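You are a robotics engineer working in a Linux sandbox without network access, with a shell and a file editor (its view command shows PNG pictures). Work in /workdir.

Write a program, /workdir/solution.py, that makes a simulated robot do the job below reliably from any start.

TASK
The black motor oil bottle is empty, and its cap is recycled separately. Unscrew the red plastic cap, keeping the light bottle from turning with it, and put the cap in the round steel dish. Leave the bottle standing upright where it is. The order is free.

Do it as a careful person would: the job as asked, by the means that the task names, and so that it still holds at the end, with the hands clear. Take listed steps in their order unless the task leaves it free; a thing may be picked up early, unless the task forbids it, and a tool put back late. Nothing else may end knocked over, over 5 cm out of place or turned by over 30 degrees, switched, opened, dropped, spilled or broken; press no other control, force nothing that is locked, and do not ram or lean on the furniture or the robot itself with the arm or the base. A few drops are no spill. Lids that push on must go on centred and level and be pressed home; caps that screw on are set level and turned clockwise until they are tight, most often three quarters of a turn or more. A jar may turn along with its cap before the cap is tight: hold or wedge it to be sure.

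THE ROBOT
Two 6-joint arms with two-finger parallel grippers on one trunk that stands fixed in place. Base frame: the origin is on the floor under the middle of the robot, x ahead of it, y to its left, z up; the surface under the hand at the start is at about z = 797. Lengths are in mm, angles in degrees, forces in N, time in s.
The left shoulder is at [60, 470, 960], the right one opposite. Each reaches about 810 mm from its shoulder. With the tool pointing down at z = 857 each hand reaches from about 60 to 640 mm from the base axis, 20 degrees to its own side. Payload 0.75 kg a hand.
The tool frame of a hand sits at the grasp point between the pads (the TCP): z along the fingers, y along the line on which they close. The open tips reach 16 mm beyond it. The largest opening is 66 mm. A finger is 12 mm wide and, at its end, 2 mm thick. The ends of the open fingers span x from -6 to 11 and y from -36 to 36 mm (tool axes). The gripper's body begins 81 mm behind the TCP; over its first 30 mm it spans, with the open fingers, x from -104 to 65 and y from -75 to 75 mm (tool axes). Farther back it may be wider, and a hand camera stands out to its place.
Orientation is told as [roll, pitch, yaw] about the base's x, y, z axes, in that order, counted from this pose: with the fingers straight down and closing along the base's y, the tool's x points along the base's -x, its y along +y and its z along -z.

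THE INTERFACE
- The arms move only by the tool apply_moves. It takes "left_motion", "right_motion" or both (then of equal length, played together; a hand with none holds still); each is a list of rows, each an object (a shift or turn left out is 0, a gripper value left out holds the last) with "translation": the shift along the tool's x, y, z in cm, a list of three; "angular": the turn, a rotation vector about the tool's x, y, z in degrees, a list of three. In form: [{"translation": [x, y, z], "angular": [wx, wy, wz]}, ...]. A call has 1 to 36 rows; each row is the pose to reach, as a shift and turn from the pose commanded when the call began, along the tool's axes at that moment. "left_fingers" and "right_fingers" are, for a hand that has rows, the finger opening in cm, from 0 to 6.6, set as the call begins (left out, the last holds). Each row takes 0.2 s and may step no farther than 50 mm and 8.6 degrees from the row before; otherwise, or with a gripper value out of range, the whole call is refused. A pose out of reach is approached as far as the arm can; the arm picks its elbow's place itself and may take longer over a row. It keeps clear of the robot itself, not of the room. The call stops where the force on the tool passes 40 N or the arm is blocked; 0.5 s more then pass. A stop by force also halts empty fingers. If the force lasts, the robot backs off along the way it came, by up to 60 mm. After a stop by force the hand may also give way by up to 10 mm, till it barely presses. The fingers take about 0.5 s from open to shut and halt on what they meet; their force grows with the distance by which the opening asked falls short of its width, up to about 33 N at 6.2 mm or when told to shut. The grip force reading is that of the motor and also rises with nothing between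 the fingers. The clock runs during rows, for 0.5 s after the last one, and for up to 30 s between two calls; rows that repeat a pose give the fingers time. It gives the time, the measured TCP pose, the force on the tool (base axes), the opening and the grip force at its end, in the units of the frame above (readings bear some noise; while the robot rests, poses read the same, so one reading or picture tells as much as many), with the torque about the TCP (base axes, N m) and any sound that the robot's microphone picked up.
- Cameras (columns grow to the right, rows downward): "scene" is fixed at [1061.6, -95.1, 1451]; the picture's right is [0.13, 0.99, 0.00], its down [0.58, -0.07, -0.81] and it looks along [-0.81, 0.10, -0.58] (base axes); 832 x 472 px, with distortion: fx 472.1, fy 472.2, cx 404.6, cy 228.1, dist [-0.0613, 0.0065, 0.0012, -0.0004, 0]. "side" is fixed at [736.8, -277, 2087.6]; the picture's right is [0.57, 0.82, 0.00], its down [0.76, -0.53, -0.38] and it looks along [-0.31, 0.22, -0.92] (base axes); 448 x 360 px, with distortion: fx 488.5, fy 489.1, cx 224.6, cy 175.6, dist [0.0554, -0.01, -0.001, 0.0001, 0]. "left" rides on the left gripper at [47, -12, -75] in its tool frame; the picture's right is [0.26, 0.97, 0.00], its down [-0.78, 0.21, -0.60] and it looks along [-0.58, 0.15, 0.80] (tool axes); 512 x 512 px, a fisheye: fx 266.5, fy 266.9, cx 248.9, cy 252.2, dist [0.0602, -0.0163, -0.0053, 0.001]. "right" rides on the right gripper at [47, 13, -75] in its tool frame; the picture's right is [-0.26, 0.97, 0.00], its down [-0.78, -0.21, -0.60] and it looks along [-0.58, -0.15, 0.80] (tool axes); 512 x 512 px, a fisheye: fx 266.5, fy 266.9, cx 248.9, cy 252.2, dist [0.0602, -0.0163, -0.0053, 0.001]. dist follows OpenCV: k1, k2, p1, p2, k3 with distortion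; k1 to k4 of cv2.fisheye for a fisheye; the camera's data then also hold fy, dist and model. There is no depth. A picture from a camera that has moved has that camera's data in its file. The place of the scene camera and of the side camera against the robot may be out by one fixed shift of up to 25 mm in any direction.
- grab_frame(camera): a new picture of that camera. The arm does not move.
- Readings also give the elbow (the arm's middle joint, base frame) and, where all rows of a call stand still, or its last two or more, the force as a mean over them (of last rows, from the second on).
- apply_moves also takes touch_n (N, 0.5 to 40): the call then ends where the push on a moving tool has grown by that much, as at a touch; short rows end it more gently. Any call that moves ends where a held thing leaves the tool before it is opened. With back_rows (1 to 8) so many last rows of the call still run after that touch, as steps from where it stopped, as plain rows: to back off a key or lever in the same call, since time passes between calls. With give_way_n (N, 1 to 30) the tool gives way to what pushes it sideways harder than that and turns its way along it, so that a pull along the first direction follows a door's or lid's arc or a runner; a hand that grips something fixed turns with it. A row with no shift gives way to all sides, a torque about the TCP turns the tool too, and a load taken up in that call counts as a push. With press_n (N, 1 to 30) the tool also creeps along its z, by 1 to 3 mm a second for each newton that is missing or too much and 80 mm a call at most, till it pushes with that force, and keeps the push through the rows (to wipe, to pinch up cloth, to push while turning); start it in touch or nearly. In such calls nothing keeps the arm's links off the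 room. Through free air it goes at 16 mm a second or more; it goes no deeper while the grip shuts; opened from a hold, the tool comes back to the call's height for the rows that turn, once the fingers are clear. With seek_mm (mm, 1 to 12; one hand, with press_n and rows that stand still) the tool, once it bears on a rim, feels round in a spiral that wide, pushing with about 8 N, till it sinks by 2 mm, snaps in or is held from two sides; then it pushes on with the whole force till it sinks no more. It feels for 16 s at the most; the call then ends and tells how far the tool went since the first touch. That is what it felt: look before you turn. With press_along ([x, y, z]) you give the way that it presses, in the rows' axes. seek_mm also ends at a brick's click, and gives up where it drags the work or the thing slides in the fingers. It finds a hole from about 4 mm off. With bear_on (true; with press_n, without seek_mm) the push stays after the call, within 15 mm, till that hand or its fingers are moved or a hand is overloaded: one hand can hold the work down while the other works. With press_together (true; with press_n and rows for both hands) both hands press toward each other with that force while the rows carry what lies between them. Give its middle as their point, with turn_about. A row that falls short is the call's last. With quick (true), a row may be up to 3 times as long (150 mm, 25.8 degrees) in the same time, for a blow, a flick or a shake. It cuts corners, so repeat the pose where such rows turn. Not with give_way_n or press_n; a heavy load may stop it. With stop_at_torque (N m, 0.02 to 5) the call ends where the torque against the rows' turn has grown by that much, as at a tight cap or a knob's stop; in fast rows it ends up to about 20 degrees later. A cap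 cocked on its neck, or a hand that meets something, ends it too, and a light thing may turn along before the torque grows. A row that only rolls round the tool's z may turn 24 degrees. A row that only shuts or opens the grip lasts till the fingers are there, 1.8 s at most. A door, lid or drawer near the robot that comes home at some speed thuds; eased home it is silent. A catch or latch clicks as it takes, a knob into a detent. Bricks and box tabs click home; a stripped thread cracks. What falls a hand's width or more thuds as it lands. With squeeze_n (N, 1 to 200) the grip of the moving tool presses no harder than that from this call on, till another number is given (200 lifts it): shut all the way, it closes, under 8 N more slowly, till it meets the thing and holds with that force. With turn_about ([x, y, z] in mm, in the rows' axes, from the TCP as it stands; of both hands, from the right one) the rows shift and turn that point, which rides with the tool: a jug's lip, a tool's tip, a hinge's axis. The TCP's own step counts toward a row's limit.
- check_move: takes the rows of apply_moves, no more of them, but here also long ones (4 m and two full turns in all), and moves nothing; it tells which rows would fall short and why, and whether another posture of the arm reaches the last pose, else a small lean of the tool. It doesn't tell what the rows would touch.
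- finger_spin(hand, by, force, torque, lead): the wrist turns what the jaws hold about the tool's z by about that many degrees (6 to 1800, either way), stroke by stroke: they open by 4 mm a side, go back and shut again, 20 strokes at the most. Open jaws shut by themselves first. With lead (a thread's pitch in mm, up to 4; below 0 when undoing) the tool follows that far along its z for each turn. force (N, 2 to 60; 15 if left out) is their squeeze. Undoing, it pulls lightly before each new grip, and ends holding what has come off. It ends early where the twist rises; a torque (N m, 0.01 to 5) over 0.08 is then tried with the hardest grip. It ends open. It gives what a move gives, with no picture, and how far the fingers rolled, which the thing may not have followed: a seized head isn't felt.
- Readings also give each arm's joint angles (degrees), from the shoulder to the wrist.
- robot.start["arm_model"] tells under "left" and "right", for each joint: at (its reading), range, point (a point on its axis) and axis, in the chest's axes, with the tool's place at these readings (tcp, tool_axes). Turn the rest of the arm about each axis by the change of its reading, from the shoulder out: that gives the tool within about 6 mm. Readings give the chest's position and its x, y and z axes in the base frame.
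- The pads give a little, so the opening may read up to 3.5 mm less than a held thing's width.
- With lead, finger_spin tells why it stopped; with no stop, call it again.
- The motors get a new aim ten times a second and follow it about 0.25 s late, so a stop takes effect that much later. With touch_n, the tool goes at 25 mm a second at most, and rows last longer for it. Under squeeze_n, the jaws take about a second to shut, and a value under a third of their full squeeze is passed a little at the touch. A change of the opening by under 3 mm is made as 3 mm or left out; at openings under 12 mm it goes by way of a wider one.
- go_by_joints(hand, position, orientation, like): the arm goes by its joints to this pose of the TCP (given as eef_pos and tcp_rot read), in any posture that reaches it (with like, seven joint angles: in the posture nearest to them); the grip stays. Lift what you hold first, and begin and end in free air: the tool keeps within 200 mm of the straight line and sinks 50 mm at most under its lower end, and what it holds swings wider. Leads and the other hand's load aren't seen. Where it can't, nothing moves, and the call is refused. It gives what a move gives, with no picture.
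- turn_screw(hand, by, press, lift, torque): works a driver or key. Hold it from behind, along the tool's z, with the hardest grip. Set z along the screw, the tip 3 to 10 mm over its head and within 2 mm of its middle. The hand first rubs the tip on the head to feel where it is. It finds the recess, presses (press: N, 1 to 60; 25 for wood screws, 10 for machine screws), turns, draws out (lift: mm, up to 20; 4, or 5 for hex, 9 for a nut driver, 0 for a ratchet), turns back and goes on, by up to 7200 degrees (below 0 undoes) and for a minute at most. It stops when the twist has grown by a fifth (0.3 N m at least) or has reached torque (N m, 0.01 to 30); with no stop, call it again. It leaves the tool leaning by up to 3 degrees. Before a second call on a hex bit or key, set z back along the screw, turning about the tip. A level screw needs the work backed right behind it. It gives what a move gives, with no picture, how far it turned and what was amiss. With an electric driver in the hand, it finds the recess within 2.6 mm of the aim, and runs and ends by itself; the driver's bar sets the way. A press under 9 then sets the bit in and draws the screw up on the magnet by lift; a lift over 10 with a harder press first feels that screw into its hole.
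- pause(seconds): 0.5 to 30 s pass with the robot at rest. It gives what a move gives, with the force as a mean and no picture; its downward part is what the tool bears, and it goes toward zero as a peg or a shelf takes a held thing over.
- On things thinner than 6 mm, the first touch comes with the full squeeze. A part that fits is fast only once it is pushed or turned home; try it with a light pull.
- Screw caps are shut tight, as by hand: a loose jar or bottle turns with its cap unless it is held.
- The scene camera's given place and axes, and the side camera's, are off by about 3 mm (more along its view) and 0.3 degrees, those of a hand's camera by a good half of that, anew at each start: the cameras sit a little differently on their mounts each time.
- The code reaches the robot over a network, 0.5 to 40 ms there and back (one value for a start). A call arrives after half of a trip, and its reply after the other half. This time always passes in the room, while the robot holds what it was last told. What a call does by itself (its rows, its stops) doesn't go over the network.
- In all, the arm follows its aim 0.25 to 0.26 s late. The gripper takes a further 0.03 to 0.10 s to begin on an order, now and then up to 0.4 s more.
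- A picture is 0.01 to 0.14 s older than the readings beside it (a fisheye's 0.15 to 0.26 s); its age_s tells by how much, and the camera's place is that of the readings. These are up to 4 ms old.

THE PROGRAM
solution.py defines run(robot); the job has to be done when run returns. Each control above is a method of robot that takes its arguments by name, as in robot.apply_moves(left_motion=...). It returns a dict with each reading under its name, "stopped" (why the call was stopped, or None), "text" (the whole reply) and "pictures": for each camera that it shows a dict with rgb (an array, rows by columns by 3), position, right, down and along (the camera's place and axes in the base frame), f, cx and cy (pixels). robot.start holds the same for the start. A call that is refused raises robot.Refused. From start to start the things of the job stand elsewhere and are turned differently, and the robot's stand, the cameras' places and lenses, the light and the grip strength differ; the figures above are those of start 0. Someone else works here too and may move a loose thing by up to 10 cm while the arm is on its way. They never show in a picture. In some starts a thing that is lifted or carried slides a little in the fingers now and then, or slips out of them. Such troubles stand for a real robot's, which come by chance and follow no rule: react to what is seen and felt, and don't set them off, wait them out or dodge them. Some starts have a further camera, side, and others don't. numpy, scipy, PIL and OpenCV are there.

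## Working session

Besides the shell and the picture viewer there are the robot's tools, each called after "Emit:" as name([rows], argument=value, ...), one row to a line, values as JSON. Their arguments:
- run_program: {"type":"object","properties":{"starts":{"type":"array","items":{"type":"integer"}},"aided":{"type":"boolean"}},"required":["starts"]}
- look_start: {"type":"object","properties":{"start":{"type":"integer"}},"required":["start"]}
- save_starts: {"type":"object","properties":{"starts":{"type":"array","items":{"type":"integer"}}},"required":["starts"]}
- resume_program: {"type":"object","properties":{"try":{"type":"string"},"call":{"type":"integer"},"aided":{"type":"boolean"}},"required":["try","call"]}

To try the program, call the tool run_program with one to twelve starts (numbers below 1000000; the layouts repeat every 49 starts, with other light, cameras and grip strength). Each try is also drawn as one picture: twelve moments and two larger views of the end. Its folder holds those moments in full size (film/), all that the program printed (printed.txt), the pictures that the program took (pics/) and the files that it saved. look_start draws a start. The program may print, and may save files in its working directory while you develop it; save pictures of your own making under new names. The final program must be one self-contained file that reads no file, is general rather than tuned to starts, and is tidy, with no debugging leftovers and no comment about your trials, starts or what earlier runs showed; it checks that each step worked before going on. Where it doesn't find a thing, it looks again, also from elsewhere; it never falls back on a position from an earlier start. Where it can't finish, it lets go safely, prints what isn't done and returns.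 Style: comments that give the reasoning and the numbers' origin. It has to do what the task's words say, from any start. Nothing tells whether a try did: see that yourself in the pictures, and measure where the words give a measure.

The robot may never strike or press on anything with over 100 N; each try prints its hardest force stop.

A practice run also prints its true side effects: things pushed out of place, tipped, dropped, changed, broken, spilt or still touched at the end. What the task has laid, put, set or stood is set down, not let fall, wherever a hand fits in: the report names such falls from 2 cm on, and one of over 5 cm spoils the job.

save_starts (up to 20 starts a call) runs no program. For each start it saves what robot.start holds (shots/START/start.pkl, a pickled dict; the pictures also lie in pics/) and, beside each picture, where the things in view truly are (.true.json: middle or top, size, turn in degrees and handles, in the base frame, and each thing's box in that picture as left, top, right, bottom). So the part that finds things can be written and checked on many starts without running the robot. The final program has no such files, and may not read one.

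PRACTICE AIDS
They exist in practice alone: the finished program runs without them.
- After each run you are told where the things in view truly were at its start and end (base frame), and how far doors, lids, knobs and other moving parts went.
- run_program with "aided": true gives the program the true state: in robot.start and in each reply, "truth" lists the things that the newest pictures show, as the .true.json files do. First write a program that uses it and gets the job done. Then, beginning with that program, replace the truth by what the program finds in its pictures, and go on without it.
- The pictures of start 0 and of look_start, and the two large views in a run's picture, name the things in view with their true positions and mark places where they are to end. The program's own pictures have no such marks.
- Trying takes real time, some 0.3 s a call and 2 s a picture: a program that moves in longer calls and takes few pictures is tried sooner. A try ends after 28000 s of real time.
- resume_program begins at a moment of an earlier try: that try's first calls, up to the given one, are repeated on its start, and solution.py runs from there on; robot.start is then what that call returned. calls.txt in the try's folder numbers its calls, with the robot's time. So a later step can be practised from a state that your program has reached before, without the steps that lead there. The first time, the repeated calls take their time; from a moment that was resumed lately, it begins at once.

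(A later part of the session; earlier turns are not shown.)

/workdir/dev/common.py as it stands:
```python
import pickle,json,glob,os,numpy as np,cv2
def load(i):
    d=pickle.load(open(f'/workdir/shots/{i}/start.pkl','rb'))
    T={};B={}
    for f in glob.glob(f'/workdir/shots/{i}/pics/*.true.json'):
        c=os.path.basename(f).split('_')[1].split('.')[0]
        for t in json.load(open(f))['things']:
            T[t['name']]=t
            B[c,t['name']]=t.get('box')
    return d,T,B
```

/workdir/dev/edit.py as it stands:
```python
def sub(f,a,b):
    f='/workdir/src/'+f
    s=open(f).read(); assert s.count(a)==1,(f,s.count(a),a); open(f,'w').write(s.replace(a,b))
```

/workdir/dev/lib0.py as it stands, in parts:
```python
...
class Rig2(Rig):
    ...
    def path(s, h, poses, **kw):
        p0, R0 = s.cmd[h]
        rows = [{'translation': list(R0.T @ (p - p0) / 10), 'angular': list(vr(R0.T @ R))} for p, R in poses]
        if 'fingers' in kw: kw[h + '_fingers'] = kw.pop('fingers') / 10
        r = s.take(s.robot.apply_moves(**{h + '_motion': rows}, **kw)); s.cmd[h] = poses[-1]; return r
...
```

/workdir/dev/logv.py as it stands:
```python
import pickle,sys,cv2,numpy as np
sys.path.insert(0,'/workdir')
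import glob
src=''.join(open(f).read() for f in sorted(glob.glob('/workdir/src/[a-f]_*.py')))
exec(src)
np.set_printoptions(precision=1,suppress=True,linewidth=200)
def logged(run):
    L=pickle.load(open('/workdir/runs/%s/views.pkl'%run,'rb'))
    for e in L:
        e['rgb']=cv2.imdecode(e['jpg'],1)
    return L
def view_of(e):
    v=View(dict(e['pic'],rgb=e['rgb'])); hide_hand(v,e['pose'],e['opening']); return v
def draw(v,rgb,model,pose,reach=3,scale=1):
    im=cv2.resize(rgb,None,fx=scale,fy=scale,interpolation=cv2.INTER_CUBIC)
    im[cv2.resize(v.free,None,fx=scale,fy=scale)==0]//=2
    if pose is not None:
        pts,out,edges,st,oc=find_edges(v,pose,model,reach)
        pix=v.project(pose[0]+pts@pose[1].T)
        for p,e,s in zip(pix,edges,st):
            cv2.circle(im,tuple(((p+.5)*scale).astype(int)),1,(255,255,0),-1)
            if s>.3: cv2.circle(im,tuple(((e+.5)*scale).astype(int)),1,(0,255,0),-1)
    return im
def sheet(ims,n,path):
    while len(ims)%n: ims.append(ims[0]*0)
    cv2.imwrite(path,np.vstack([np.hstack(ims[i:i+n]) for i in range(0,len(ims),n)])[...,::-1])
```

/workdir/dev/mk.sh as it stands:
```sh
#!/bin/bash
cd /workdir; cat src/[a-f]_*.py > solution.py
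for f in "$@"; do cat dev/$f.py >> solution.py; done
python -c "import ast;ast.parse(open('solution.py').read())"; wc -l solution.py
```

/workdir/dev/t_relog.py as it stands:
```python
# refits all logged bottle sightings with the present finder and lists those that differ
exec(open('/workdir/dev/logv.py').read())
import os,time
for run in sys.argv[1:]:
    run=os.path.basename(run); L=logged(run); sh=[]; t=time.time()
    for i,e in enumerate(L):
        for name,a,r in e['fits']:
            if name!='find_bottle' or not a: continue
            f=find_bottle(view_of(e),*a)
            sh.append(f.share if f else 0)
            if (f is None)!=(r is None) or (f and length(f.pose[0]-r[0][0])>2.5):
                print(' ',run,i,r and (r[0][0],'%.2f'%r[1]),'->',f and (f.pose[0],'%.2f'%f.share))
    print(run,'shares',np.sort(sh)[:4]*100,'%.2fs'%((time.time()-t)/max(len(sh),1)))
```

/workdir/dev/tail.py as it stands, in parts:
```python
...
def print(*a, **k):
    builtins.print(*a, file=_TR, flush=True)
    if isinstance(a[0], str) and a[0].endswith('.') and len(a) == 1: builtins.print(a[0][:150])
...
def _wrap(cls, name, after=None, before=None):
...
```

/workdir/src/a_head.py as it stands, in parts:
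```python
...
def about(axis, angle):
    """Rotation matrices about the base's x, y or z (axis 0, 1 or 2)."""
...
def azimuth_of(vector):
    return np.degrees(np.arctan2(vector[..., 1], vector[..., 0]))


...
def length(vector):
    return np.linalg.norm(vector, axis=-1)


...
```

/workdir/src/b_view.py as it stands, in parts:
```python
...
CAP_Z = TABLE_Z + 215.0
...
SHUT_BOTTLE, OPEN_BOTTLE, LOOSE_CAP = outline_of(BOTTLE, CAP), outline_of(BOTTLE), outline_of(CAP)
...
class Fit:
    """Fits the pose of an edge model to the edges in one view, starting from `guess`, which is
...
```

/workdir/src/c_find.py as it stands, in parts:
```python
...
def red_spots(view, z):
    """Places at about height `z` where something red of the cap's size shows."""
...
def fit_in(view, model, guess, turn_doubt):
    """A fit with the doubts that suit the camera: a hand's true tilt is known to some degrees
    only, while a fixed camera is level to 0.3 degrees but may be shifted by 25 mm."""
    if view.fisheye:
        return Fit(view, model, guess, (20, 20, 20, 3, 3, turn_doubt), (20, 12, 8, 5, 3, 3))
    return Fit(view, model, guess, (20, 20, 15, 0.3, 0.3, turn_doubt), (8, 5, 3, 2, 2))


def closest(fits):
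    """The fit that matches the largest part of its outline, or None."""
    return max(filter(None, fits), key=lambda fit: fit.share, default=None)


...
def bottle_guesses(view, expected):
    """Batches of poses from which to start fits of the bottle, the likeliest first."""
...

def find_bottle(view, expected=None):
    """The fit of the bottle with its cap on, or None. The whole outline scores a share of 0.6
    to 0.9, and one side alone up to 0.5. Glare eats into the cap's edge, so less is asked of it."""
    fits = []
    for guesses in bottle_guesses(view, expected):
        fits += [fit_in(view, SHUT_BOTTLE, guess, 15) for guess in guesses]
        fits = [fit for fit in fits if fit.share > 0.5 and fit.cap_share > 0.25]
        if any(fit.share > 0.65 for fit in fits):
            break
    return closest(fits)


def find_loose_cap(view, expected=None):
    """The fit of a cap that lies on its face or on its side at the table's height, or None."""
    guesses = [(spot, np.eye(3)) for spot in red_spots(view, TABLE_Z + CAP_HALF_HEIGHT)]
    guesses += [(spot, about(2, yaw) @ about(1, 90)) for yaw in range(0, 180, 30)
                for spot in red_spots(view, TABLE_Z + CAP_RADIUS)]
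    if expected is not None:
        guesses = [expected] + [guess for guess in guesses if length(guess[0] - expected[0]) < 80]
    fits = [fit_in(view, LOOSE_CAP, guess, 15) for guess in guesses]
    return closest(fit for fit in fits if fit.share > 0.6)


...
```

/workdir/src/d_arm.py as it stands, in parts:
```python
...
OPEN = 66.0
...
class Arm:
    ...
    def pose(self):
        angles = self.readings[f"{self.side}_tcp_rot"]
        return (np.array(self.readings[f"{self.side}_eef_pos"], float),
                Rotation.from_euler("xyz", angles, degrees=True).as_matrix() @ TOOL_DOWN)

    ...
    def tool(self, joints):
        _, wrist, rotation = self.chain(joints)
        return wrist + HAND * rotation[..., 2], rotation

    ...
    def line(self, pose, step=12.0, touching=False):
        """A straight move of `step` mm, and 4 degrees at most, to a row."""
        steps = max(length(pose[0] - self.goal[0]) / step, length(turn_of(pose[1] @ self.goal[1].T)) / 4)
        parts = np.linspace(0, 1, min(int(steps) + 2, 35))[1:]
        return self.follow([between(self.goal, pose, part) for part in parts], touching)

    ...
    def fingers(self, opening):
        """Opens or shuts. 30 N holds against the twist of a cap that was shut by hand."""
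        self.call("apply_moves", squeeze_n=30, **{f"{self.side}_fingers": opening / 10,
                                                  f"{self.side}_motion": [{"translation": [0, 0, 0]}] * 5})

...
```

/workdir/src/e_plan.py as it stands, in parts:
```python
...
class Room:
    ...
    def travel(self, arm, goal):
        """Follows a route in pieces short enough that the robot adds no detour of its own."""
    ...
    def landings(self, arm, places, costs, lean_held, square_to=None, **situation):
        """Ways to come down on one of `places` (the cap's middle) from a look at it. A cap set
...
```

```bash
cd /workdir && python dev/t_find.py b
```

```text
 0 |  -10   -3   13 y   1 s0.75 0.98 123  |  -14   -5   -3 y   0 s0.88 0.99 139  |    1    6    1 y   4 s0.83 0.92  75  | -                                  0.7s
 1 |  -12   -3   10 y  -0 s0.83 0.98 127  |  -10   -5    1 y   1 s0.92 0.99 143  |  -15   -9    5 y  -3 s0.71 0.91 108  |    5   21   -1 y   1 s0.74 0.61  78  0.9s
 2 |   -5    5    8 y  -0 s0.80 0.98 124  |    0    8   -1 y   0 s0.78 0.98 116  |    1   -8    0 y  -3 s0.71 0.94  87  | -                                  0.7s
 3 |  -12   -7    9 y   1 s0.78 0.99 119  |   -9   -4    3 y  -0 s0.91 0.98 135  | -                                  | -                                  0.5s
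 4 |  -11   -8    6 y   0 s0.81 0.97 125  |   -7   -6    5 y  -0 s0.94 0.99 146  | -                                  | -                                  0.5s
 5 |   -8  -12    4 y   1 s0.77 0.96 123  |   -5   -5    4 y  -3 s0.75 0.99 107  |  -16  -13    6 y  -3 s0.85 0.93 129  |   -0  -14   -7 y   1 s0.91 0.92 141  0.8s
 6 |    5   -1    3 y  -1 s0.93 0.96 153  |   -9    1   -2 y   1 s0.82 0.98 126  |  -10   -9    8 y   0 s0.77 0.93 115  | -                                  0.9s
 7 |  -13    9    7 y  -0 s0.95 0.98 145  |  -11   -4    2 y  -1 s0.67 0.96  98  | -                                  | -                                  0.5s
 8 |  -15    1    8 y  -0 s0.83 0.98 127  |   -5   -2    5 y   0 s0.96 0.99 147  |  -11   -6   -5 y   1 s0.95 0.96  91  | -                                  0.8s
 9 |  -11  -14    1 y   1 s0.68 0.99 105  |   -4  -10    4 y   1 s0.77 0.99 120  |   -2   -7    3 y   4 s0.72 0.85  97  |   -5  -10   -7 y  -2 s0.81 0.62 116  0.8s
10 |  -11    4   13 y  -0 s0.98 0.98 159  |  -12    2   -0 y  -2 s0.81 0.97 119  |    9    8    0 y  -3 s0.94 0.96 100  | -                                  0.6s
11 |   -7    0    4 y  -0 s0.85 0.97 129  |   -8    8    2 y   2 s0.83 0.99 123  |    5    3   -1 y  -3 s0.94 0.95 151  | -                                  1.0s
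12 |  -13   -9    6 y  -0 s0.89 0.97 132  |   -8    2   -3 y  -2 s0.79 0.98 117  |   -7  -11   -3 y  -5 s0.94 0.94 104  | -                                  0.7s
13 |  -11   -3    8 y  -3 s0.80 0.96 120  |   -4    2    5 y   0 s0.67 0.94 105  |  -15    3    4 y  -1 s0.83 0.91 119  |    4  -10   -0 y  -0 s0.77 0.94 113  1.1s
14 |    5    1    7 y   1 s0.70 0.98 112  |    8   -2    4 y  -1 s0.87 0.95 132  | -                                  | -                                  0.5s
15 |   -4    3   -0 y  -0 s0.98 0.99 158  |   -0   -1   -8 y   0 s0.83 0.98 125  |    5   -1    6 y   2 s0.78 0.96  88  | -                                  0.6s
16 |    9   -9    7 y  -0 s0.96 0.98 157  |    2   -0    3 y  -1 s0.94 0.98 146  |   -9   -1   -8 y   3 s0.88 0.95 120  | -                                  0.8s
17 |   -2    8    7 y   1 s0.81 0.94 118  |  -11    8    4 y   0 s0.94 0.98 145  |    9   11   -2 y   1 s0.93 0.94 147  | -                                  0.9s
18 |   -1    6    6 y  -1 s0.89 0.97 135  |    3    4    1 y  -1 s0.71 0.95 107  |   10    6    2 y  -0 s0.95 0.97  90  | -                                  0.6s
19 |   -5   -2   10 y   0 s0.96 0.97 151  |   -7   -5    0 y   1 s0.75 0.98 110  |    1    4  -11 y   1 s0.86 0.90 100  | -                                  0.9s
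20 |    0   -9    5 y  -1 s0.77 0.96 121  |    6   -5   -3 y  -2 s0.87 0.97 135  | -                                  | -                                  0.6s
21 |    5   -5   14 y  -1 s0.91 0.98 157  |    3   -5    1 y   1 s0.78 0.99 118  | -                                  | -                                  0.5s
22 |    3   -2    8 y   0 s0.96 0.95 157  |    4    3   -6 y   1 s0.93 0.96 144  |    3   10   -5 y   3 s0.78 0.94 121  | -                                  1.0s
23 |   11   -2   13 y  -0 s0.98 0.98 167  |   -1   -1   -2 y   1 s0.92 0.98 146  |    5    6    1 y   2 s0.83 0.93 130  | -                                  0.6s
24 |    2   -8    3 y  -1 s0.89 0.97 138  |    6   -7   -2 y  -1 s0.90 0.97 138  |   -2   17   -3 y   3 s0.91 0.96  71  | -                                  0.6s
25 |  -11   -4    8 y  -1 s0.82 0.98 127  |   -4   -4    5 y   0 s0.93 0.99 141  |    3   -1    6 y   2 s0.67 0.91  79  |   14   -7  -10 y  -1 s0.86 0.77  83  0.7s
26 |  -17    5    9 y  -0 s0.74 0.99 113  |  -10    4   -1 y  -1 s0.78 0.98 123  | -                                  |  -10   -0   -2 y   3 s0.71 0.92  99  1.0s
27 |  -15    8    5 y   0 s0.81 0.99 126  |   -7   -1    7 y   1 s0.77 0.97 118  |   -0  -13    3 y  -2 s0.95 0.95  90  | -                                  0.8s
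28 |  -21   10    7 y  -2 s0.79 0.97 127  |  -10   -2   -1 y   0 s0.80 0.97 123  | -                                  | -                                  0.5s
29 |   -2    6    9 y  -1 s0.73 0.98 126  |   -5    9   -1 y   1 s0.89 0.97 137  |    7   25  -12 y   5 s0.95 0.96  88  | -                                  0.6s
30 |   -4    7   10 y  -0 s0.90 0.98 147  |    1    7    4 y   0 s0.97 0.99  86  |   13   16   -6 y   2 s0.94 0.94  87  | -                                  0.6s
31 |    1   -5    4 y   1 s0.83 0.97 127  |    9    1    4 y   1 s0.95 0.99 145  | -                                  |   -9    4   11 y  -1 s0.74 0.58 104  0.7s
32 |   -8    7    3 y   0 s0.89 0.98 135  |    3    6   -4 y  -0 s0.83 0.98 124  |    7   -6   -1 y  -3 s0.95 0.94 116  | -                                  0.6s
33 |   -8    3   10 y  -1 s0.82 0.98 133  |   -8    1   -2 y  -3 s0.90 0.96 137  | -                                  | -                                  0.5s
34 |  -14    3   10 y  -2 s0.65 0.98 109  |   -9    5    1 y   1 s0.94 0.98 146  | -                                  | -                                  0.5s
35 |   -4    1    5 y  -0 s0.70 0.97 109  |   -2    6   -2 y  -2 s0.71 0.98 107  |    4    4   -3 y   1 s0.78 0.93 121  | -                                  0.6s
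```

```bash
cd /workdir && cat > /tmp/v/s.py <<'E'
import sys; sys.path.insert(0,'/workdir/dev')
from logv import *
ims=[]
for run,i in (('015_start57',1),('013_start16',0),('014_start31',3),('015_start50',3)):
    e=logged(run)[i]; v=view_of(e); name,a,r=e['fits'][0]
    f=find_bottle(v,*a); print(run,'expected',a[0][0],'%.0f'%azimuth_of(a[0][1][:,0]),'->',f.pose[0],'%.1f'%azimuth_of(f.pose[1][:,0]),'%.2f'%f.share, red_spots(v,CAP_Z))
    for dy in (0,-8,8,-16,16):
      for lev in (0,1):
        R=about(2,dy)@(about(2,azimuth_of(f.pose[1][:,0])) if lev else f.pose[1])
        g=fit_in(v,SHUT_BOTTLE,(f.pose[0],R),15); print('   ',dy,lev,g.pose[0],'%.1f'%azimuth_of(g.pose[1][:,0]),np.degrees(g.pose[1][:2,2]),'%.2f %.2f'%(g.share,g.cap_share))
    ims.append(draw(v,e['rgb'],SHUT_BOTTLE,f.pose,3,1))
sheet(ims,4,'/tmp/v/a.png')
E
python /tmp/v/s.py
```

```text
015_start57 expected [ 500.2  132.1 1012. ] -44 -> [ 510.8  157.5 1007.4] -40.1 0.57 []
    0 0 [ 510.7  157.5 1007.2] -40.0 [0.2 1.4] 0.56 0.70
    0 1 [ 514.2  155.  1012. ] -43.3 [-0.4  1.9] 0.55 0.68
    -8 0 [ 514.4  155.  1012.2] -43.5 [-0.6  2.1] 0.56 0.69
    -8 1 [ 514.3  155.  1012.2] -43.5 [-0.5  2. ] 0.56 0.69
    8 0 [ 510.7  157.6 1007.2] -39.9 [0.3 1.3] 0.59 0.68
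    8 1 [ 513.3  155.7 1010.7] -42.8 [-0.3  1.9] 0.55 0.68
    -16 0 [ 514.6  154.8 1012.4] -43.5 [-0.4  2. ] 0.56 0.69
    -16 1 [503.3 161.8 998.6] -57.2 [-1.6 -2. ] 0.29 0.47
    16 0 [ 507.6  159.2 1003.5] -29.3 [ 8.5 -4.5] 0.44 0.87
    16 1 [ 513.   156.2 1010.1] -39.2 [1.1 0.6] 0.61 0.72
013_start16 expected [ 446.9   61.  1012. ] 166 -> [435.2  73.2 992.9] 167.3 0.58 [array([ 386. ,   88.9, 1026.2])]
    0 0 [429.8  74.2 995.5] 168.3 [6.4 6.3] 0.85 0.94
    0 1 [429.6  74.2 995.6] 168.4 [6.3 6.2] 0.85 0.94
    -8 0 [429.8  74.2 995.5] 168.2 [6.3 6.3] 0.85 0.94
    -8 1 [429.8  74.2 995.5] 168.3 [6.2 6.3] 0.85 0.94
    8 0 [429.6  74.2 995.6] 168.3 [6.4 6.3] 0.85 0.94
    8 1 [429.6  74.2 995.6] 168.5 [6.3 6.2] 0.85 0.94
    -16 0 [429.8  74.2 995.5] 168.2 [6.3 6.3] 0.85 0.94
    -16 1 [429.7  74.2 995.5] 168.3 [6.3 6.3] 0.85 0.94
    16 0 [429.6  74.3 995.6] 168.4 [6.4 6.4] 0.84 0.94
    16 1 [429.4  74.3 995.7] 174.2 [6.2 4.1] 0.66 0.90
014_start31 expected [332.5 113.7 996.9] -71 -> [333.6 113.8 997.1] -70.5 0.60 [array([ 334.4,  115.1, 1012. ])]
    0 0 [333.5 114.  996.9] -70.5 [ 0.3 -2.3] 0.59 0.53
    0 1 [333.4 114.1 996.8] -70.5 [ 0.3 -2.2] 0.58 0.53
    -8 0 [333.6 113.9 997. ] -70.5 [ 0.3 -2.3] 0.57 0.53
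    -8 1 [333.5 114.  996.9] -70.5 [ 0.3 -2.2] 0.57 0.53
    8 0 [333.5 114.  996.9] -70.4 [ 0.3 -2.3] 0.58 0.54
    8 1 [333.5 114.  996.9] -70.5 [ 0.3 -2.3] 0.59 0.53
    -16 0 [334.4 112.3 998.5] -86.6 [ 0.6 -4.9] 0.50 0.63
    -16 1 [ 335.6  108.8 1002.6] -82.0 [ 0.8 -0.1] 0.48 0.66
    16 0 [333.6 113.8 997.1] -70.3 [ 0.3 -2.3] 0.59 0.54
    16 1 [333.5 114.  996.9] -70.4 [ 0.3 -2.2] 0.58 0.53
015_start50 expected [ 370.9  160.1 1010.5] -69 -> [ 370.4  158.8 1009.6] -69.8 0.60 [array([ 365.5,  172.8, 1012. ])]
    0 0 [ 370.3  159.6 1008.9] -70.2 [-2.1  0.4] 0.57 0.52
    0 1 [ 370.2  159.2 1009.2] -70.3 [-2.1  0.3] 0.58 0.53
    -8 0 [ 372.4  154.4 1014.9] -68.8 [-1.4 -1.9] 0.55 0.60
    -8 1 [ 373.   153.3 1016.3] -68.9 [-1.2 -2.3] 0.57 0.59
    8 0 [ 370.2  159.5 1009. ] -70.2 [-2.1  0.4] 0.58 0.50
    8 1 [ 367.7  165.1 1002.7] -72.7 [-2.6  2.7] 0.53 0.37
    -16 0 [ 373.1  152.2 1018. ] -86.3 [-2.3  4.2] 0.49 0.55
    -16 1 [ 372.6  153.3 1016.5] -84.2 [-1.8  3.1] 0.47 0.56
    16 0 [363.2 183.6 983. ] -60.1 [-0.  -2.7] 0.25 0.20
    16 1 [359.8 177.7 988.1] -65.3 [ 0.1 -3.9] 0.28 0.38
```

View /tmp/v/a.png

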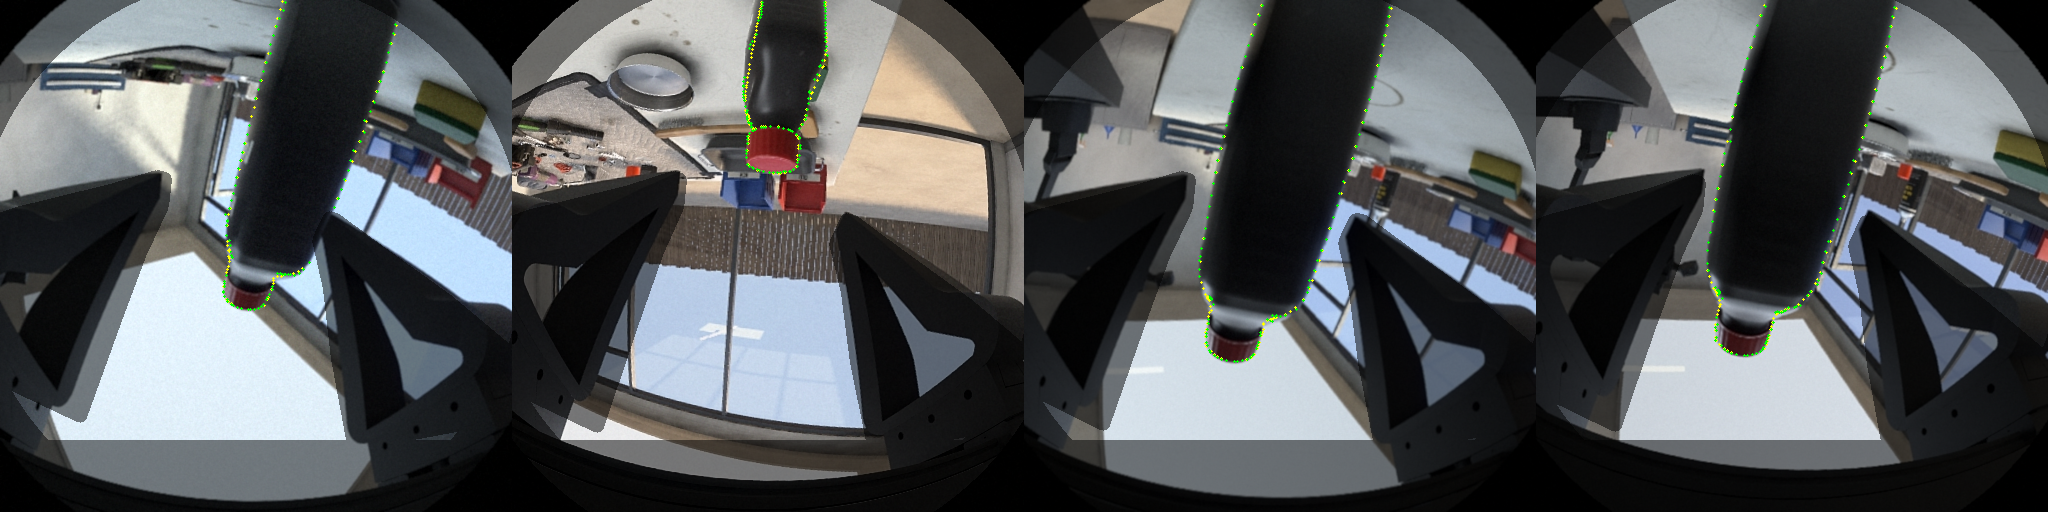

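```bash
cd /workdir && cat > /tmp/v/e.py <<'E'
exec(open('/workdir/dev/edit.py').read())
s=open('/workdir/src/c_find.py').read()
a=s.index('def find_bottle'); b=s.index('def find_loose_cap')
s=s[:a]+'''def find_bottle(view, expected=None):
    """The fit of the bottle with its cap on, or None. The whole outline scores a share of 0.55
    to 0.95, and one side alone up to 0.5. Glare eats into the cap's edge, so less is asked there."""
    best = None
    for guesses in filter(None, bottle_guesses(view, expected)):
        fits = [fit_in(view, SHUT_BOTTLE, guess, 15) for guess in guesses]
        fits.append(fit_in(view, SHUT_BOTTLE, closest(fits).pose, 15))  # from afar it may stop short
        best = closest([best] + [fit for fit in fits if fit.share > 0.5 and fit.cap_share > 0.25])
        if best and best.share > 0.65:
            break
    return best


'''+s[b:]
open('/workdir/src/c_find.py','w').write(s)
E
python /tmp/v/e.py && (python dev/t_relog.py runs/015_* runs/012_start5 > /tmp/v/r1.txt 2>&1 & python dev/t_relog.py runs/014_* runs/013_* > /tmp/v/r2.txt 2>&1; wait; cat /tmp/v/r1.txt /tmp/v/r2.txt | grep -v '^  012')
cat > dev/mkfault.py <<'E'
# writes dev/fault.py: a development tail that fakes troubles; usage: start:kind:dx:dy ...
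import sys,pickle
table={}
for a in sys.argv[1:]:
    s,kind,*d=a.split(':')
    st=pickle.load(open('/workdir/shots/%s/start.pkl'%s,'rb'))
    table[tuple(float(x) for x in st['left_eef_pos'][:2])]=(kind,[float(x) for x in d])
open('/workdir/dev/fault.py','w').write('\n_FAULTS = %r\n'%table+open('/workdir/dev/fault_body.py').read())
E
cat > dev/fault_body.py <<'E'
_F = dict(kind='', off={}, d=[])
def _offset_finder(name):
    f = globals()[name]
    def g(view, near=None):
        d = _F['off'].get(name)
        if d is None: return f(view, near) if near is not None else f(view)
        if near is None: r = f(view)
        else:
            near = near - d if name == 'find_dish' else (near[0] - d, near[1])
            r = f(view, near)
            if r is None and name == 'find_dish':
                r = Fit.__new__(Fit); r.pose, r.share, r.support, r.cap_share = (near, np.eye(3)), 1, 99, 0
        if r: r.pose = (r.pose[0] + d, r.pose[1])
        return r
    globals()[name] = g
for _n in ('find_bottle', 'find_dish', 'find_loose_cap'): _offset_finder(_n)
def _end(kind):
    def h(*a, **k):
        if kind in _F['kind'].split('+') and _F['off']:
            _F['off'] = {}; print('FAULT: offset ends', kind)
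    return h
def _drop(kind):
    def h(job, *a, **k):
        if kind in _F['kind'].split('+') and job.carried and not _F.get('dropped'):
            _F['dropped'] = True; arm = job.carried.arm
            if _F['d']:
                if kind == 'dropat':
                    place = np.array([_F['d'][0], _F['d'][1], 808.0 + _F['d'][2]])
                    way = next(job.room.landings(arm, place[None], np.zeros(1), job.carried.lean))
                    job.room.travel(arm, way[2][0]); arm.line(arm.tool(way[2][-1]), 10)
                    arm.fingers(OPEN); arm.line(arm.tool(way[2][0]), 10); arm.fingers(0)
                    print('FAULT: dropped'); return
                arm.line((arm.goal[0] + np.array(_F['d']), arm.goal[1]), 10)
            arm.fingers(OPEN); arm.fingers(0); print('FAULT: dropped')
    return h
_wrap(Job, 'choose_plan', None, _end('b1'))
_wrap(Job, 'take_bottle', None, _end('b2'))
_wrap(Job, 'deliver', None, _end('d1'))
_wrap(Job, 'set_down', None, _end('d2'))
_wrap(Job, 'deliver', None, _drop('droplift'))
_wrap(Job, 'deliver', None, _drop('dropat'))
_wrap(Job, 'set_down', None, _drop('dropdish'))
def _init(job, r, robot):
    p = np.array(robot.start['left_eef_pos'][:2])
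    key = min(_FAULTS, key=lambda k: length(p - k))
    kind, d = _FAULTS[key]
    _F.update(kind=kind, d=d); builtins.print('faked:', kind, d, 'match %.1f' % length(p - key))
    for k in kind.split('+'):
        if k in ('b1', 'b2'): _F['off'] = {'find_bottle': np.array(d + [0])}
        if k in ('d1', 'd2'): _F['off'] = {'find_dish': np.array(d + [0])}
        if k == 'noside': job.cameras = ['scene']
        if k == 'nocam': job.cameras = []
_wrap(Job, '__init__', _init)
E
python - <<'E'
import sys; sys.path.insert(0,'/workdir/dev')
from common import *
for i in range(36):
    d,T,B=load(i); print(i,T['motor oil bottle']['centre'][:2],T['motor oil bottle']['yaw'],T['steel parts dish']['centre'][:2],list(d['pictures']),d['left_eef_pos'])
E
grep -h PLAN -m2 runs/01[2-4]_*/trace.txt /dev/null -H | awk 'NR%2==0' | cut -c1-170
```

```text
015_start49 shares [64.2 72.6 76.  76.4] 0.22s
015_start50 shares [59.8 62.6 63.7 71. ] 0.25s
015_start51 shares [73.  73.5 75.2 78. ] 0.18s
015_start52 shares [74.1 79.8 80.1 81. ] 0.17s
015_start53 shares [63.2 64.8 71.  71.7] 0.23s
015_start54 shares [62.9 64.9 67.2 67.7] 0.24s
015_start55 shares [67.4 67.6 68.1 69.9] 0.19s
015_start56 shares [61.3 64.9 65.6 72.9] 0.23s
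  015_start57 1 (array([ 506.2,  159.9, 1001.7]), '0.47') -> (array([ 510.8,  157.5, 1007.4]), '0.57')
015_start57 shares [57.3 67.4 67.7 70. ] 0.22s
015_start58 shares [61.7 64.2 66.8 68.4] 0.24s
015_start59 shares [66.8 70.1 70.5 71.8] 0.19s
  015_start60 2 (array([ 519.2,  188. , 1015. ]), '0.48') -> (array([ 518.7,  196.2, 1006.9]), '0.62')
015_start60 shares [60.9 61.1 62.  65.8] 0.25s
012_start5 shares [61.7 62.4 63.2 63.4] 0.35s
014_start26 shares [68.2 74.3 75.7 76.8] 0.20s
014_start27 shares [66.  70.9 72.9 73.5] 0.20s
014_start28 shares [64.3 68.  70.3 77.6] 0.22s
014_start29 shares [67.2 69.8 72.6 75.2] 0.21s
014_start30 shares [72.  72.4 73.2 73.5] 0.17s
014_start31 shares [59.5 60.1 65.3 72.5] 0.22s
014_start32 shares [67.5 69.4 70.2 71.8] 0.21s
014_start33 shares [61.9 63.2 70.3 75.3] 0.24s
014_start34 shares [72.4 73.4 74.4 74.6] 0.17s
014_start35 shares [67.5 74.4 75.9 77.7] 0.18s
013_start15 shares [66.6 66.8 68.9 71.7] 0.21s
013_start16 shares [65.5 65.9 67.7 68.6] 0.17s
013_start17 shares [72.4 72.5 74.9 75.2] 0.22s
013_start18 shares [61.2 61.4 68.4 69.4] 0.23s
013_start19 shares [67.4 68.9 69.5 70. ] 0.18s
013_start20 shares [65.9 67.5 67.6 67.9] 0.20s
013_start21 shares [65.1 67.5 73.2 75.9] 0.20s
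013_start22 shares [68.6 69.3 72.1 72.8] 0.19s
013_start23 shares [72.1 74.9 77.4 78.3] 0.18s
013_start24 shares [67.9 69.5 71.  73.1] 0.18s
013_start25 shares [67.6 71.4 72.4 74.2] 0.21s
013_start5 shares [62.4 64.2 68.8 70. ] 0.24s
0 [384.0, 64.0] 136.0 [578.0, -24.0] ['scene', 'right', 'left', 'side'] [259.1, 130.2, 1126.6]
1 [358.0, 149.0] -73.0 [601.0, -95.0] ['scene', 'right', 'left', 'side'] [326.5, 262.2, 1127.7]
2 [413.0, 87.0] -175.0 [598.0, -66.0] ['scene', 'right', 'left', 'side'] [261.7, 126.2, 1126.8]
3 [363.0, 43.0] -174.0 [576.0, -47.0] ['scene', 'right', 'left', 'side'] [264.1, 120.5, 1126.6]
4 [376.0, 97.0] 70.0 [646.0, -95.0] ['scene', 'right', 'left', 'side'] [307.6, 177.6, 1126.2]
5 [283.0, 77.0] -62.0 [569.0, -44.0] ['scene', 'right', 'left', 'side'] [257.7, 133.4, 1154.5]
6 [270.0, 195.0] -82.0 [554.0, -156.0] ['scene', 'right', 'left', 'side'] [298.2, 294.3, 1175.4]
7 [441.0, 56.0] 105.0 [599.0, -105.0] ['scene', 'right', 'left', 'side'] [309.4, 173.3, 1127.0]
8 [496.0, 124.0] -47.0 [683.0, -101.0] ['scene', 'right', 'left', 'side'] [307.1, 176.5, 1126.9]
9 [330.0, 78.0] -49.0 [590.0, -154.0] ['scene', 'right', 'left', 'side'] [311.2, 170.1, 1126.9]
10 [419.0, 116.0] 37.0 [663.0, -133.0] ['scene', 'right', 'left', 'side'] [303.4, 183.8, 1127.1]
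11 [532.0, 203.0] -87.0 [607.0, -112.0] ['scene', 'right', 'left', 'side'] [304.1, 183.3, 1154.5]
12 [474.0, 51.0] 138.0 [656.0, -195.0] ['scene', 'right', 'left', 'side'] [274.0, 97.1, 1125.9]
13 [281.0, 69.0] -155.0 [637.0, 20.0] ['scene', 'right', 'left', 'side'] [284.8, 212.0, 1126.7]
14 [452.0, -9.0] 0.0 [639.0, -125.0] ['scene', 'right', 'left', 'side'] [266.9, 113.6, 1126.2]
15 [456.0, 163.0] 20.0 [593.0, -94.0] ['scene', 'right', 'left', 'side'] [284.7, 211.3, 1127.0]
16 [438.0, 70.0] -14.0 [585.0, -164.0] ['scene', 'right', 'left', 'side'] [270.7, 105.0, 1149.3]
17 [511.0, 73.0] 50.0 [643.0, -148.0] ['scene', 'right', 'left', 'side'] [261.7, 126.9, 1126.5]
18 [427.0, 18.0] -90.0 [646.0, -218.0] ['scene', 'right', 'left', 'side'] [276.1, 89.5, 1126.6]
19 [452.0, 66.0] -138.0 [589.0, -111.0] ['scene', 'right', 'left', 'side'] [266.7, 115.3, 1126.3]
20 [385.0, 39.0] 51.0 [583.0, -2.0] ['scene', 'right', 'left', 'side'] [257.9, 132.5, 1156.8]
21 [423.0, 68.0] -86.0 [574.0, 23.0] ['scene', 'right', 'left', 'side'] [291.2, 202.1, 1153.0]
22 [429.0, 72.0] 8.0 [719.0, -158.0] ['scene', 'right', 'left', 'side'] [269.6, 106.5, 1126.4]
23 [477.0, 188.0] -171.0 [647.0, -69.0] ['scene', 'right', 'left', 'side'] [300.0, 189.4, 1126.7]
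24 [491.0, -30.0] -19.0 [657.0, -189.0] ['scene', 'right', 'left', 'side'] [279.9, 78.0, 1126.3]
25 [330.0, 90.0] 0.0 [596.0, -32.0] ['scene', 'right', 'left', 'side'] [306.4, 178.3, 1126.8]
26 [338.0, -52.0] -158.0 [675.0, -220.0] ['scene', 'right', 'left', 'side'] [282.2, 67.1, 1125.7]
27 [482.0, 37.0] 146.0 [631.0, -159.0] ['scene', 'right', 'left', 'side'] [275.6, 91.1, 1126.1]
28 [405.0, -1.0] -101.0 [660.0, -146.0] ['scene', 'right', 'left', 'side'] [274.8, 93.7, 1125.8]
29 [443.0, -18.0] -152.0 [691.0, -152.0] ['scene', 'right', 'left', 'side'] [277.8, 84.9, 1125.4]
30 [453.0, 77.0] -125.0 [683.0, -118.0] ['scene', 'right', 'left', 'side'] [312.9, 167.1, 1126.6]
31 [345.0, 123.0] -68.0 [620.0, -124.0] ['scene', 'right', 'left', 'side'] [289.5, 204.8, 1126.4]
32 [464.0, 52.0] 130.0 [716.0, -156.0] ['scene', 'right', 'left', 'side'] [275.4, 91.9, 1125.7]
33 [362.0, -2.0] -125.0 [543.0, -71.0] ['scene', 'right', 'left', 'side'] [268.8, 109.6, 1126.3]
34 [379.0, 30.0] -175.0 [576.0, -55.0] ['scene', 'right', 'left', 'side'] [261.6, 126.0, 1126.4]
35 [482.0, 60.0] 6.0 [633.0, -154.0] ['scene', 'right', 'left', 'side'] [273.0, 99.7, 1126.3]
runs/012_start1/trace.txt:PLAN ('81', 'left', array([285.,  75., 104.]), array([0., 0., 0.]), array([44.2, 84.2]), 56.0)
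runs/012_start10/trace.txt:PLAN ('96', 'right', array([ 39.9,  75. , 104. ]), array([0., 0., 0.]), array([-126.9,  -51.9]), 40.0)
runs/012_start11/trace.txt:PLAN ('236', 'left', array([267.,  75., 104.]), array([-102.1, -148.3,    0. ]), array([28., 83.]), 48.0)
runs/012_start12/trace.txt:PLAN ('76', 'left', array([-44.3,  87. , 104. ]), array([0., 0., 0.]), array([24.3, 79.3]), 56.0)
runs/012_start14/trace.txt:PLAN ('44', 'left', array([359.6,  87. , 104. ]), array([0., 0., 0.]), array([12.1, 87.1]), 40.0)
runs/012_start2/trace.txt:PLAN ('66', 'left', array([  1.,  87., 104.]), array([0., 0., 0.]), array([37.2, 77.2]), 48.0)
runs/012_start3/trace.txt:PLAN ('41', 'left', array([ -0.7,  75. , 118. ]), array([0., 0., 0.]), array([ 36.7, 111.7]), 40.0)
runs/012_start4/trace.txt:PLAN ('50', 'left', array([249.1,  75. , 104. ]), array([0., 0., 0.]), array([40.8, 80.8]), 48.0)
runs/012_start5/trace.txt:PLAN ('32', 'left', array([297.9,  75. , 104. ]), array([0., 0., 0.]), array([ 30.8, 105.8]), 40.0)
runs/012_start6/trace.txt:PLAN ('97', 'right', array([ 90.9,  75. , 104. ]), array([0., 0., 0.]), array([-133.6,  -58.6]), 40.0)
runs/012_start7/trace.txt:PLAN ('57', 'left', array([282.6,  75. , 104. ]), array([0., 0., 0.]), array([34.1, 74.1]), 48.0)
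runs/012_start9/trace.txt:PLAN ('47', 'left', array([314.3,  75. , 104. ]), array([0., 0., 0.]), array([36.3, 91.3]), 40.0)
runs/013_start15/trace.txt:PLAN ('199', 'right', array([ 17.3,  75. , 104. ]), array([0., 0., 0.]), array([-106.8,  -31.8]), 30.0)
runs/013_start16/trace.txt:PLAN ('80', 'left', array([348.6,  87. , 104. ]), array([0., 0., 0.]), array([28.1, 83.1]), 56.0)
runs/013_start17/trace.txt:PLAN ('107', 'right', array([ 50.6,  75. , 104. ]), array([0., 0., 0.]), array([-83.6, -28.6]), 40.0)
runs/013_start18/trace.txt:PLAN ('35', 'left', array([267.8,  75. , 104. ]), array([0., 0., 0.]), array([15.5, 90.5]), 40.0)
runs/013_start19/trace.txt:PLAN ('102', 'right', array([ 44.1,  75. , 104. ]), array([0., 0., 0.]), array([-113.2,  -38.2]), 40.0)
runs/013_start20/trace.txt:PLAN ('36', 'left', array([228.8,  75. , 104. ]), array([0., 0., 0.]), array([20.6, 95.6]), 40.0)
runs/013_start21/trace.txt:PLAN ('63', 'right', array([ 94.,  75., 104.]), array([0., 0., 0.]), array([-115.2,  -40.2]), 40.0)
runs/013_start22/trace.txt:PLAN ('123', 'left', array([  9.7,  87. , 104. ]), array([0., 0., 0.]), array([35.8, 75.8]), 48.0)
runs/013_start23/trace.txt:PLAN ('246', 'left', array([  6.1,  87. , 104. ]), array([ -96.9, -151.7,    0. ]), array([19.9, 94.9]), 40.0)
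runs/013_start24/trace.txt:PLAN ('57', 'left', array([342.1,  87. , 104. ]), array([0., 0., 0.]), array([ 8.3, 83.3]), 48.0)
runs/013_start25/trace.txt:PLAN ('53', 'left', array([  1.5,  75. , 118. ]), array([0., 0., 0.]), array([29.9, 69.9]), 40.0)
runs/013_start5/trace.txt:PLAN ('32', 'left', array([298.,  75., 104.]), array([0., 0., 0.]), array([ 30.7, 105.7]), 40.0)
runs/014_start26/trace.txt:PLAN ('114', 'right', array([ 23.9,  75. , 118. ]), array([0., 0., 0.]), array([-98.9, -23.9]), 40.0)
runs/014_start27/trace.txt:PLAN ('71', 'left', array([325.2,  87. , 104. ]), array([0., 0., 0.]), array([22.7, 77.7]), 48.0)
runs/014_start28/trace.txt:PLAN ('24', 'left', array([257.8,  75. , 104. ]), array([0., 0., 0.]), array([ 0.6, 75.6]), 40.0)
runs/014_start29/trace.txt:PLAN ('140', 'right', array([ 30.9,  75. , 118. ]), array([0., 0., 0.]), array([-94.5, -39.5]), 48.0)
runs/014_start30/trace.txt:PLAN ('114', 'right', array([ 55.4,  75. , 104. ]), array([0., 0., 0.]), array([-112.4,  -37.4]), 40.0)
runs/014_start31/trace.txt:PLAN ('67', 'left', array([289.3,  75. , 104. ]), array([0., 0., 0.]), array([44.5, 84.5]), 48.0)
runs/014_start32/trace.txt:PLAN ('91', 'left', array([307.,  75., 104.]), array([0., 0., 0.]), array([32.3, 72.3]), 48.0)
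runs/014_start33/trace.txt:PLAN ('26', 'left', array([231.2,  75. , 104. ]), array([0., 0., 0.]), array([-9.8, 65.2]), 40.0)
runs/014_start34/trace.txt:PLAN ('42', 'left', array([  3.3,  87. , 104. ]), array([0., 0., 0.]), array([20.2, 95.2]), 40.0)
runs/014_start35/trace.txt:PLAN ('93', 'left', array([  4.9,  87. , 118. ]), array([0., 0., 0.]), array([32.3, 72.3]), 56.0)
```

```bash
cd /workdir && python dev/mkfault.py 0:b1:70:70 1:b1:-60:-80 4:b2:90:0 6:b1+noside:80:-50 9:d1:0:90 12:d1:-90:30 14:d2:-70:-60 18:nocam 21:b2:-30:60 26:noside && dev/mk.sh tail fault
```

```text
1507 solution.py
```

Emit:
run_program(starts=[0,1,4,6,9,12,14,18,21,26])

```text
start 0: the program ran to its end; ended at 178 s after 145 calls; force stops 0; side effects: none; picture: runs/016_start0/film.png
truly, at the start (base frame, mm): motor oil bottle middle [384.0, 64.0, 908.0], turned 136.0 degrees; lid middle [384.0, 64.0, 1012.0], turned 136.0 degrees; steel parts dish middle [578.0, -24.0, 818.0], turned -167.0 degrees
truly, at the end (base frame, mm): motor oil bottle middle [383.0, 66.0, 909.0], turned 135.0 degrees; lid middle [579.0, -23.0, 822.0], turned 38.0 degrees; steel parts dish middle [578.0, -24.0, 818.0], turned -167.0 degrees
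truly, parts that move: flashlight button slides from 0 (shut) to 2 (open) mm: -0 at the start, -0 to -0 on the way, -0 at the end
faked: b1 [70.0, 70.0] match 0.0
Looking again: the bottle is not where it was.
Starting afresh: the bottle has to be found anew.
The cap lies in the dish.

start 1: the program ran to its end; ended at 179 s after 145 calls; force stops 0; side effects: none; picture: runs/016_start1/film.png
truly, at the start (base frame, mm): motor oil bottle middle [358.0, 149.0, 908.0], turned -73.0 degrees; lid middle [358.0, 149.0, 1012.0], turned -73.0 degrees; steel parts dish middle [601.0, -95.0, 818.0], turned -113.0 degrees; sponge middle [610.0, 180.0, 813.0]
truly, at the end (base frame, mm): motor oil bottle middle [361.0, 147.0, 909.0], turned -74.0 degrees; lid middle [595.0, -101.0, 822.0], turned -138.0 degrees; steel parts dish middle [600.0, -97.0, 818.0], turned -111.0 degrees
truly, parts that move: lockout tail cap turns from 0 (shut) to 90 (open) degrees: 0 at the start, 0 to 0 on the way, 0 at the end
faked: b1 [-60.0, -80.0] match 0.0
Looking again: the bottle is not where it was.
Starting afresh: the bottle has to be found anew.
The cap lies in the dish.

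start 4: the program ran to its end; ended at 179 s after 145 calls; force stops 0; side effects: none; picture: runs/016_start4/film.png
truly, at the start (base frame, mm): motor oil bottle middle [376.0, 97.0, 908.0], turned 70.0 degrees; lid middle [376.0, 97.0, 1012.0], turned 70.0 degrees; steel parts dish middle [646.0, -95.0, 818.0], turned -23.0 degrees
truly, at the end (base frame, mm): motor oil bottle middle [375.0, 94.0, 908.0], turned 70.0 degrees; lid middle [646.0, -95.0, 822.0], turned -29.0 degrees; steel parts dish middle [646.0, -96.0, 818.0], turned -23.0 degrees
truly, parts that move: lockout tail cap turns from 0 (shut) to 90 (open) degrees: 0 at the start, 0 to 0 on the way, 0 at the end
faked: b2 [90.0, 0.0] match 0.0
Starting afresh: the left hand does not see the bottle.
The cap lies in the dish.

start 6: the program ran to its end; ended at 178 s after 125 calls; force stops 0; side effects: none; picture: runs/016_start6/film.png
truly, at the start (base frame, mm): motor oil bottle middle [270.0, 195.0, 908.0], turned -82.0 degrees; lid middle [270.0, 195.0, 1012.0], turned -83.0 degrees; steel parts dish middle [554.0, -156.0, 818.0], turned -9.0 degrees
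truly, at the end (base frame, mm): motor oil bottle middle [270.0, 195.0, 909.0], turned -83.0 degrees; lid middle [558.0, -157.0, 822.0], turned -143.0 degrees; steel parts dish middle [554.0, -156.0, 818.0], turned -9.0 degrees
truly, parts that move: lockout tail cap turns from 0 (shut) to 90 (open) degrees: 0 at the start, 0 to 0 on the way, 0 at the end; flashlight button slides from 0 (shut) to 2 (open) mm: -0 at the start, -0 to -0 on the way, -0 at the end
faked: b1+noside [80.0, -50.0] match 0.0
Looking again: the bottle is not where it was.
Starting afresh: the bottle has to be found anew.
The cap lies in the dish.

start 9: the program ran to its end; ended at 183 s after 141 calls; force stops 0; side effects: none; picture: runs/016_start9/film.png
truly, at the start (base frame, mm): motor oil bottle middle [330.0, 78.0, 908.0], turned -49.0 degrees; lid middle [330.0, 78.0, 1012.0], turned -49.0 degrees; steel parts dish middle [590.0, -154.0, 818.0], turned -44.0 degrees; sponge middle [610.0, 80.0, 813.0]
truly, at the end (base frame, mm): motor oil bottle middle [333.0, 77.0, 908.0], turned -48.0 degrees; lid middle [591.0, -155.0, 822.0], turned -126.0 degrees; steel parts dish middle [588.0, -153.0, 818.0], turned -44.0 degrees
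faked: d1 [0.0, 90.0] match 0.0
The cap lies in the dish.

start 12: the program ran to its end; ended at 144 s after 112 calls; force stops 0; side effects: none; picture: runs/016_start12/film.png
truly, at the start (base frame, mm): motor oil bottle middle [474.0, 51.0, 908.0], turned 138.0 degrees; lid middle [474.0, 51.0, 1012.0], turned 138.0 degrees; steel parts dish middle [656.0, -195.0, 818.0], turned 17.0 degrees
truly, at the end (base frame, mm): motor oil bottle middle [477.0, 49.0, 908.0], turned 137.0 degrees; lid middle [652.0, -195.0, 822.0], turned 52.0 degrees; steel parts dish middle [654.0, -197.0, 818.0], turned 21.0 degrees
truly, parts that move: lockout tail cap turns from 0 (shut) to 90 (open) degrees: 0 at the start, 0 to 0 on the way, 0 at the end
faked: d1 [-90.0, 30.0] match 0.0
The cap lies in the dish.

start 14: the program ran to its end; ended at 183 s after 134 calls; force stops 0; side effects: none; picture: runs/016_start14/film.png
truly, at the start (base frame, mm): motor oil bottle middle [452.0, -9.0, 908.0], turned 0.0 degrees; lid middle [452.0, -9.0, 1012.0], turned 0.0 degrees; steel parts dish middle [639.0, -125.0, 818.0], turned 86.0 degrees
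truly, at the end (base frame, mm): motor oil bottle middle [452.0, -11.0, 908.0], turned 0.0 degrees; lid middle [644.0, -125.0, 822.0], turned -94.0 degrees; steel parts dish middle [639.0, -125.0, 818.0], turned 86.0 degrees
truly, parts that move: lockout tail cap turns from 0 (shut) to 90 (open) degrees: 0 at the start, 0 to 0 on the way, 0 at the end; flashlight button slides from 0 (shut) to 2 (open) mm: -0 at the start, -0 to -0 on the way, -0 at the end
faked: d2 [-70.0, -60.0] match 0.0
The cap lies in the dish.

start 18: the program ran to its end; ended at 153 s after 112 calls; force stops 0; side effects: none; picture: runs/016_start18/film.png
truly, at the start (base frame, mm): motor oil bottle middle [427.0, 18.0, 908.0], turned -90.0 degrees; lid middle [427.0, 18.0, 1012.0], turned -90.0 degrees; steel parts dish middle [646.0, -218.0, 818.0], turned -79.0 degrees
truly, at the end (base frame, mm): motor oil bottle middle [425.0, 18.0, 909.0], turned -90.0 degrees; lid middle [646.0, -216.0, 822.0], turned -169.0 degrees; steel parts dish middle [646.0, -218.0, 818.0], turned -79.0 degrees
truly, parts that move: lockout tail cap turns from 0 (shut) to 90 (open) degrees: 0 at the start, 0 to 0 on the way, 0 at the end
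faked: nocam [] match 0.0
The cap lies in the dish.

start 21: the program ran to its end; ended at 139 s after 99 calls; force stops 0; side effects: none; picture: runs/016_start21/film.png
truly, at the start (base frame, mm): motor oil bottle middle [423.0, 68.0, 908.0], turned -86.0 degrees; lid middle [423.0, 68.0, 1012.0], turned -86.0 degrees; steel parts dish middle [574.0, 23.0, 818.0], turned -149.0 degrees
truly, at the end (base frame, mm): motor oil bottle middle [426.0, 113.0, 909.0], turned -80.0 degrees; lid middle [568.0, 29.0, 822.0], turned -160.0 degrees; steel parts dish middle [574.0, 25.0, 818.0], turned -147.0 degrees
truly, parts that move: lockout tail cap turns from 0 (shut) to 90 (open) degrees: 0 at the start, 0 to 0 on the way, 0 at the end
faked: b2 [-30.0, 60.0] match 0.0
The cap lies in the dish.

start 26: the program ran to its end; ended at 177 s after 126 calls; force stops 0; side effects: none; picture: runs/016_start26/film.png
truly, at the start (base frame, mm): motor oil bottle middle [338.0, -52.0, 908.0], turned -158.0 degrees; lid middle [338.0, -52.0, 1012.0], turned -159.0 degrees; steel parts dish middle [675.0, -220.0, 818.0], turned 179.0 degrees
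truly, at the end (base frame, mm): motor oil bottle middle [338.0, -48.0, 908.0], turned -158.0 degrees; lid middle [679.0, -217.0, 822.0], turned 125.0 degrees; steel parts dish middle [675.0, -220.0, 818.0], turned 179.0 degrees
truly, parts that move: lockout tail cap turns from 0 (shut) to 90 (open) degrees: 0 at the start, 0 to 0 on the way, 0 at the end
faked: noside [] match 0.0
The cap lies in the dish.
```

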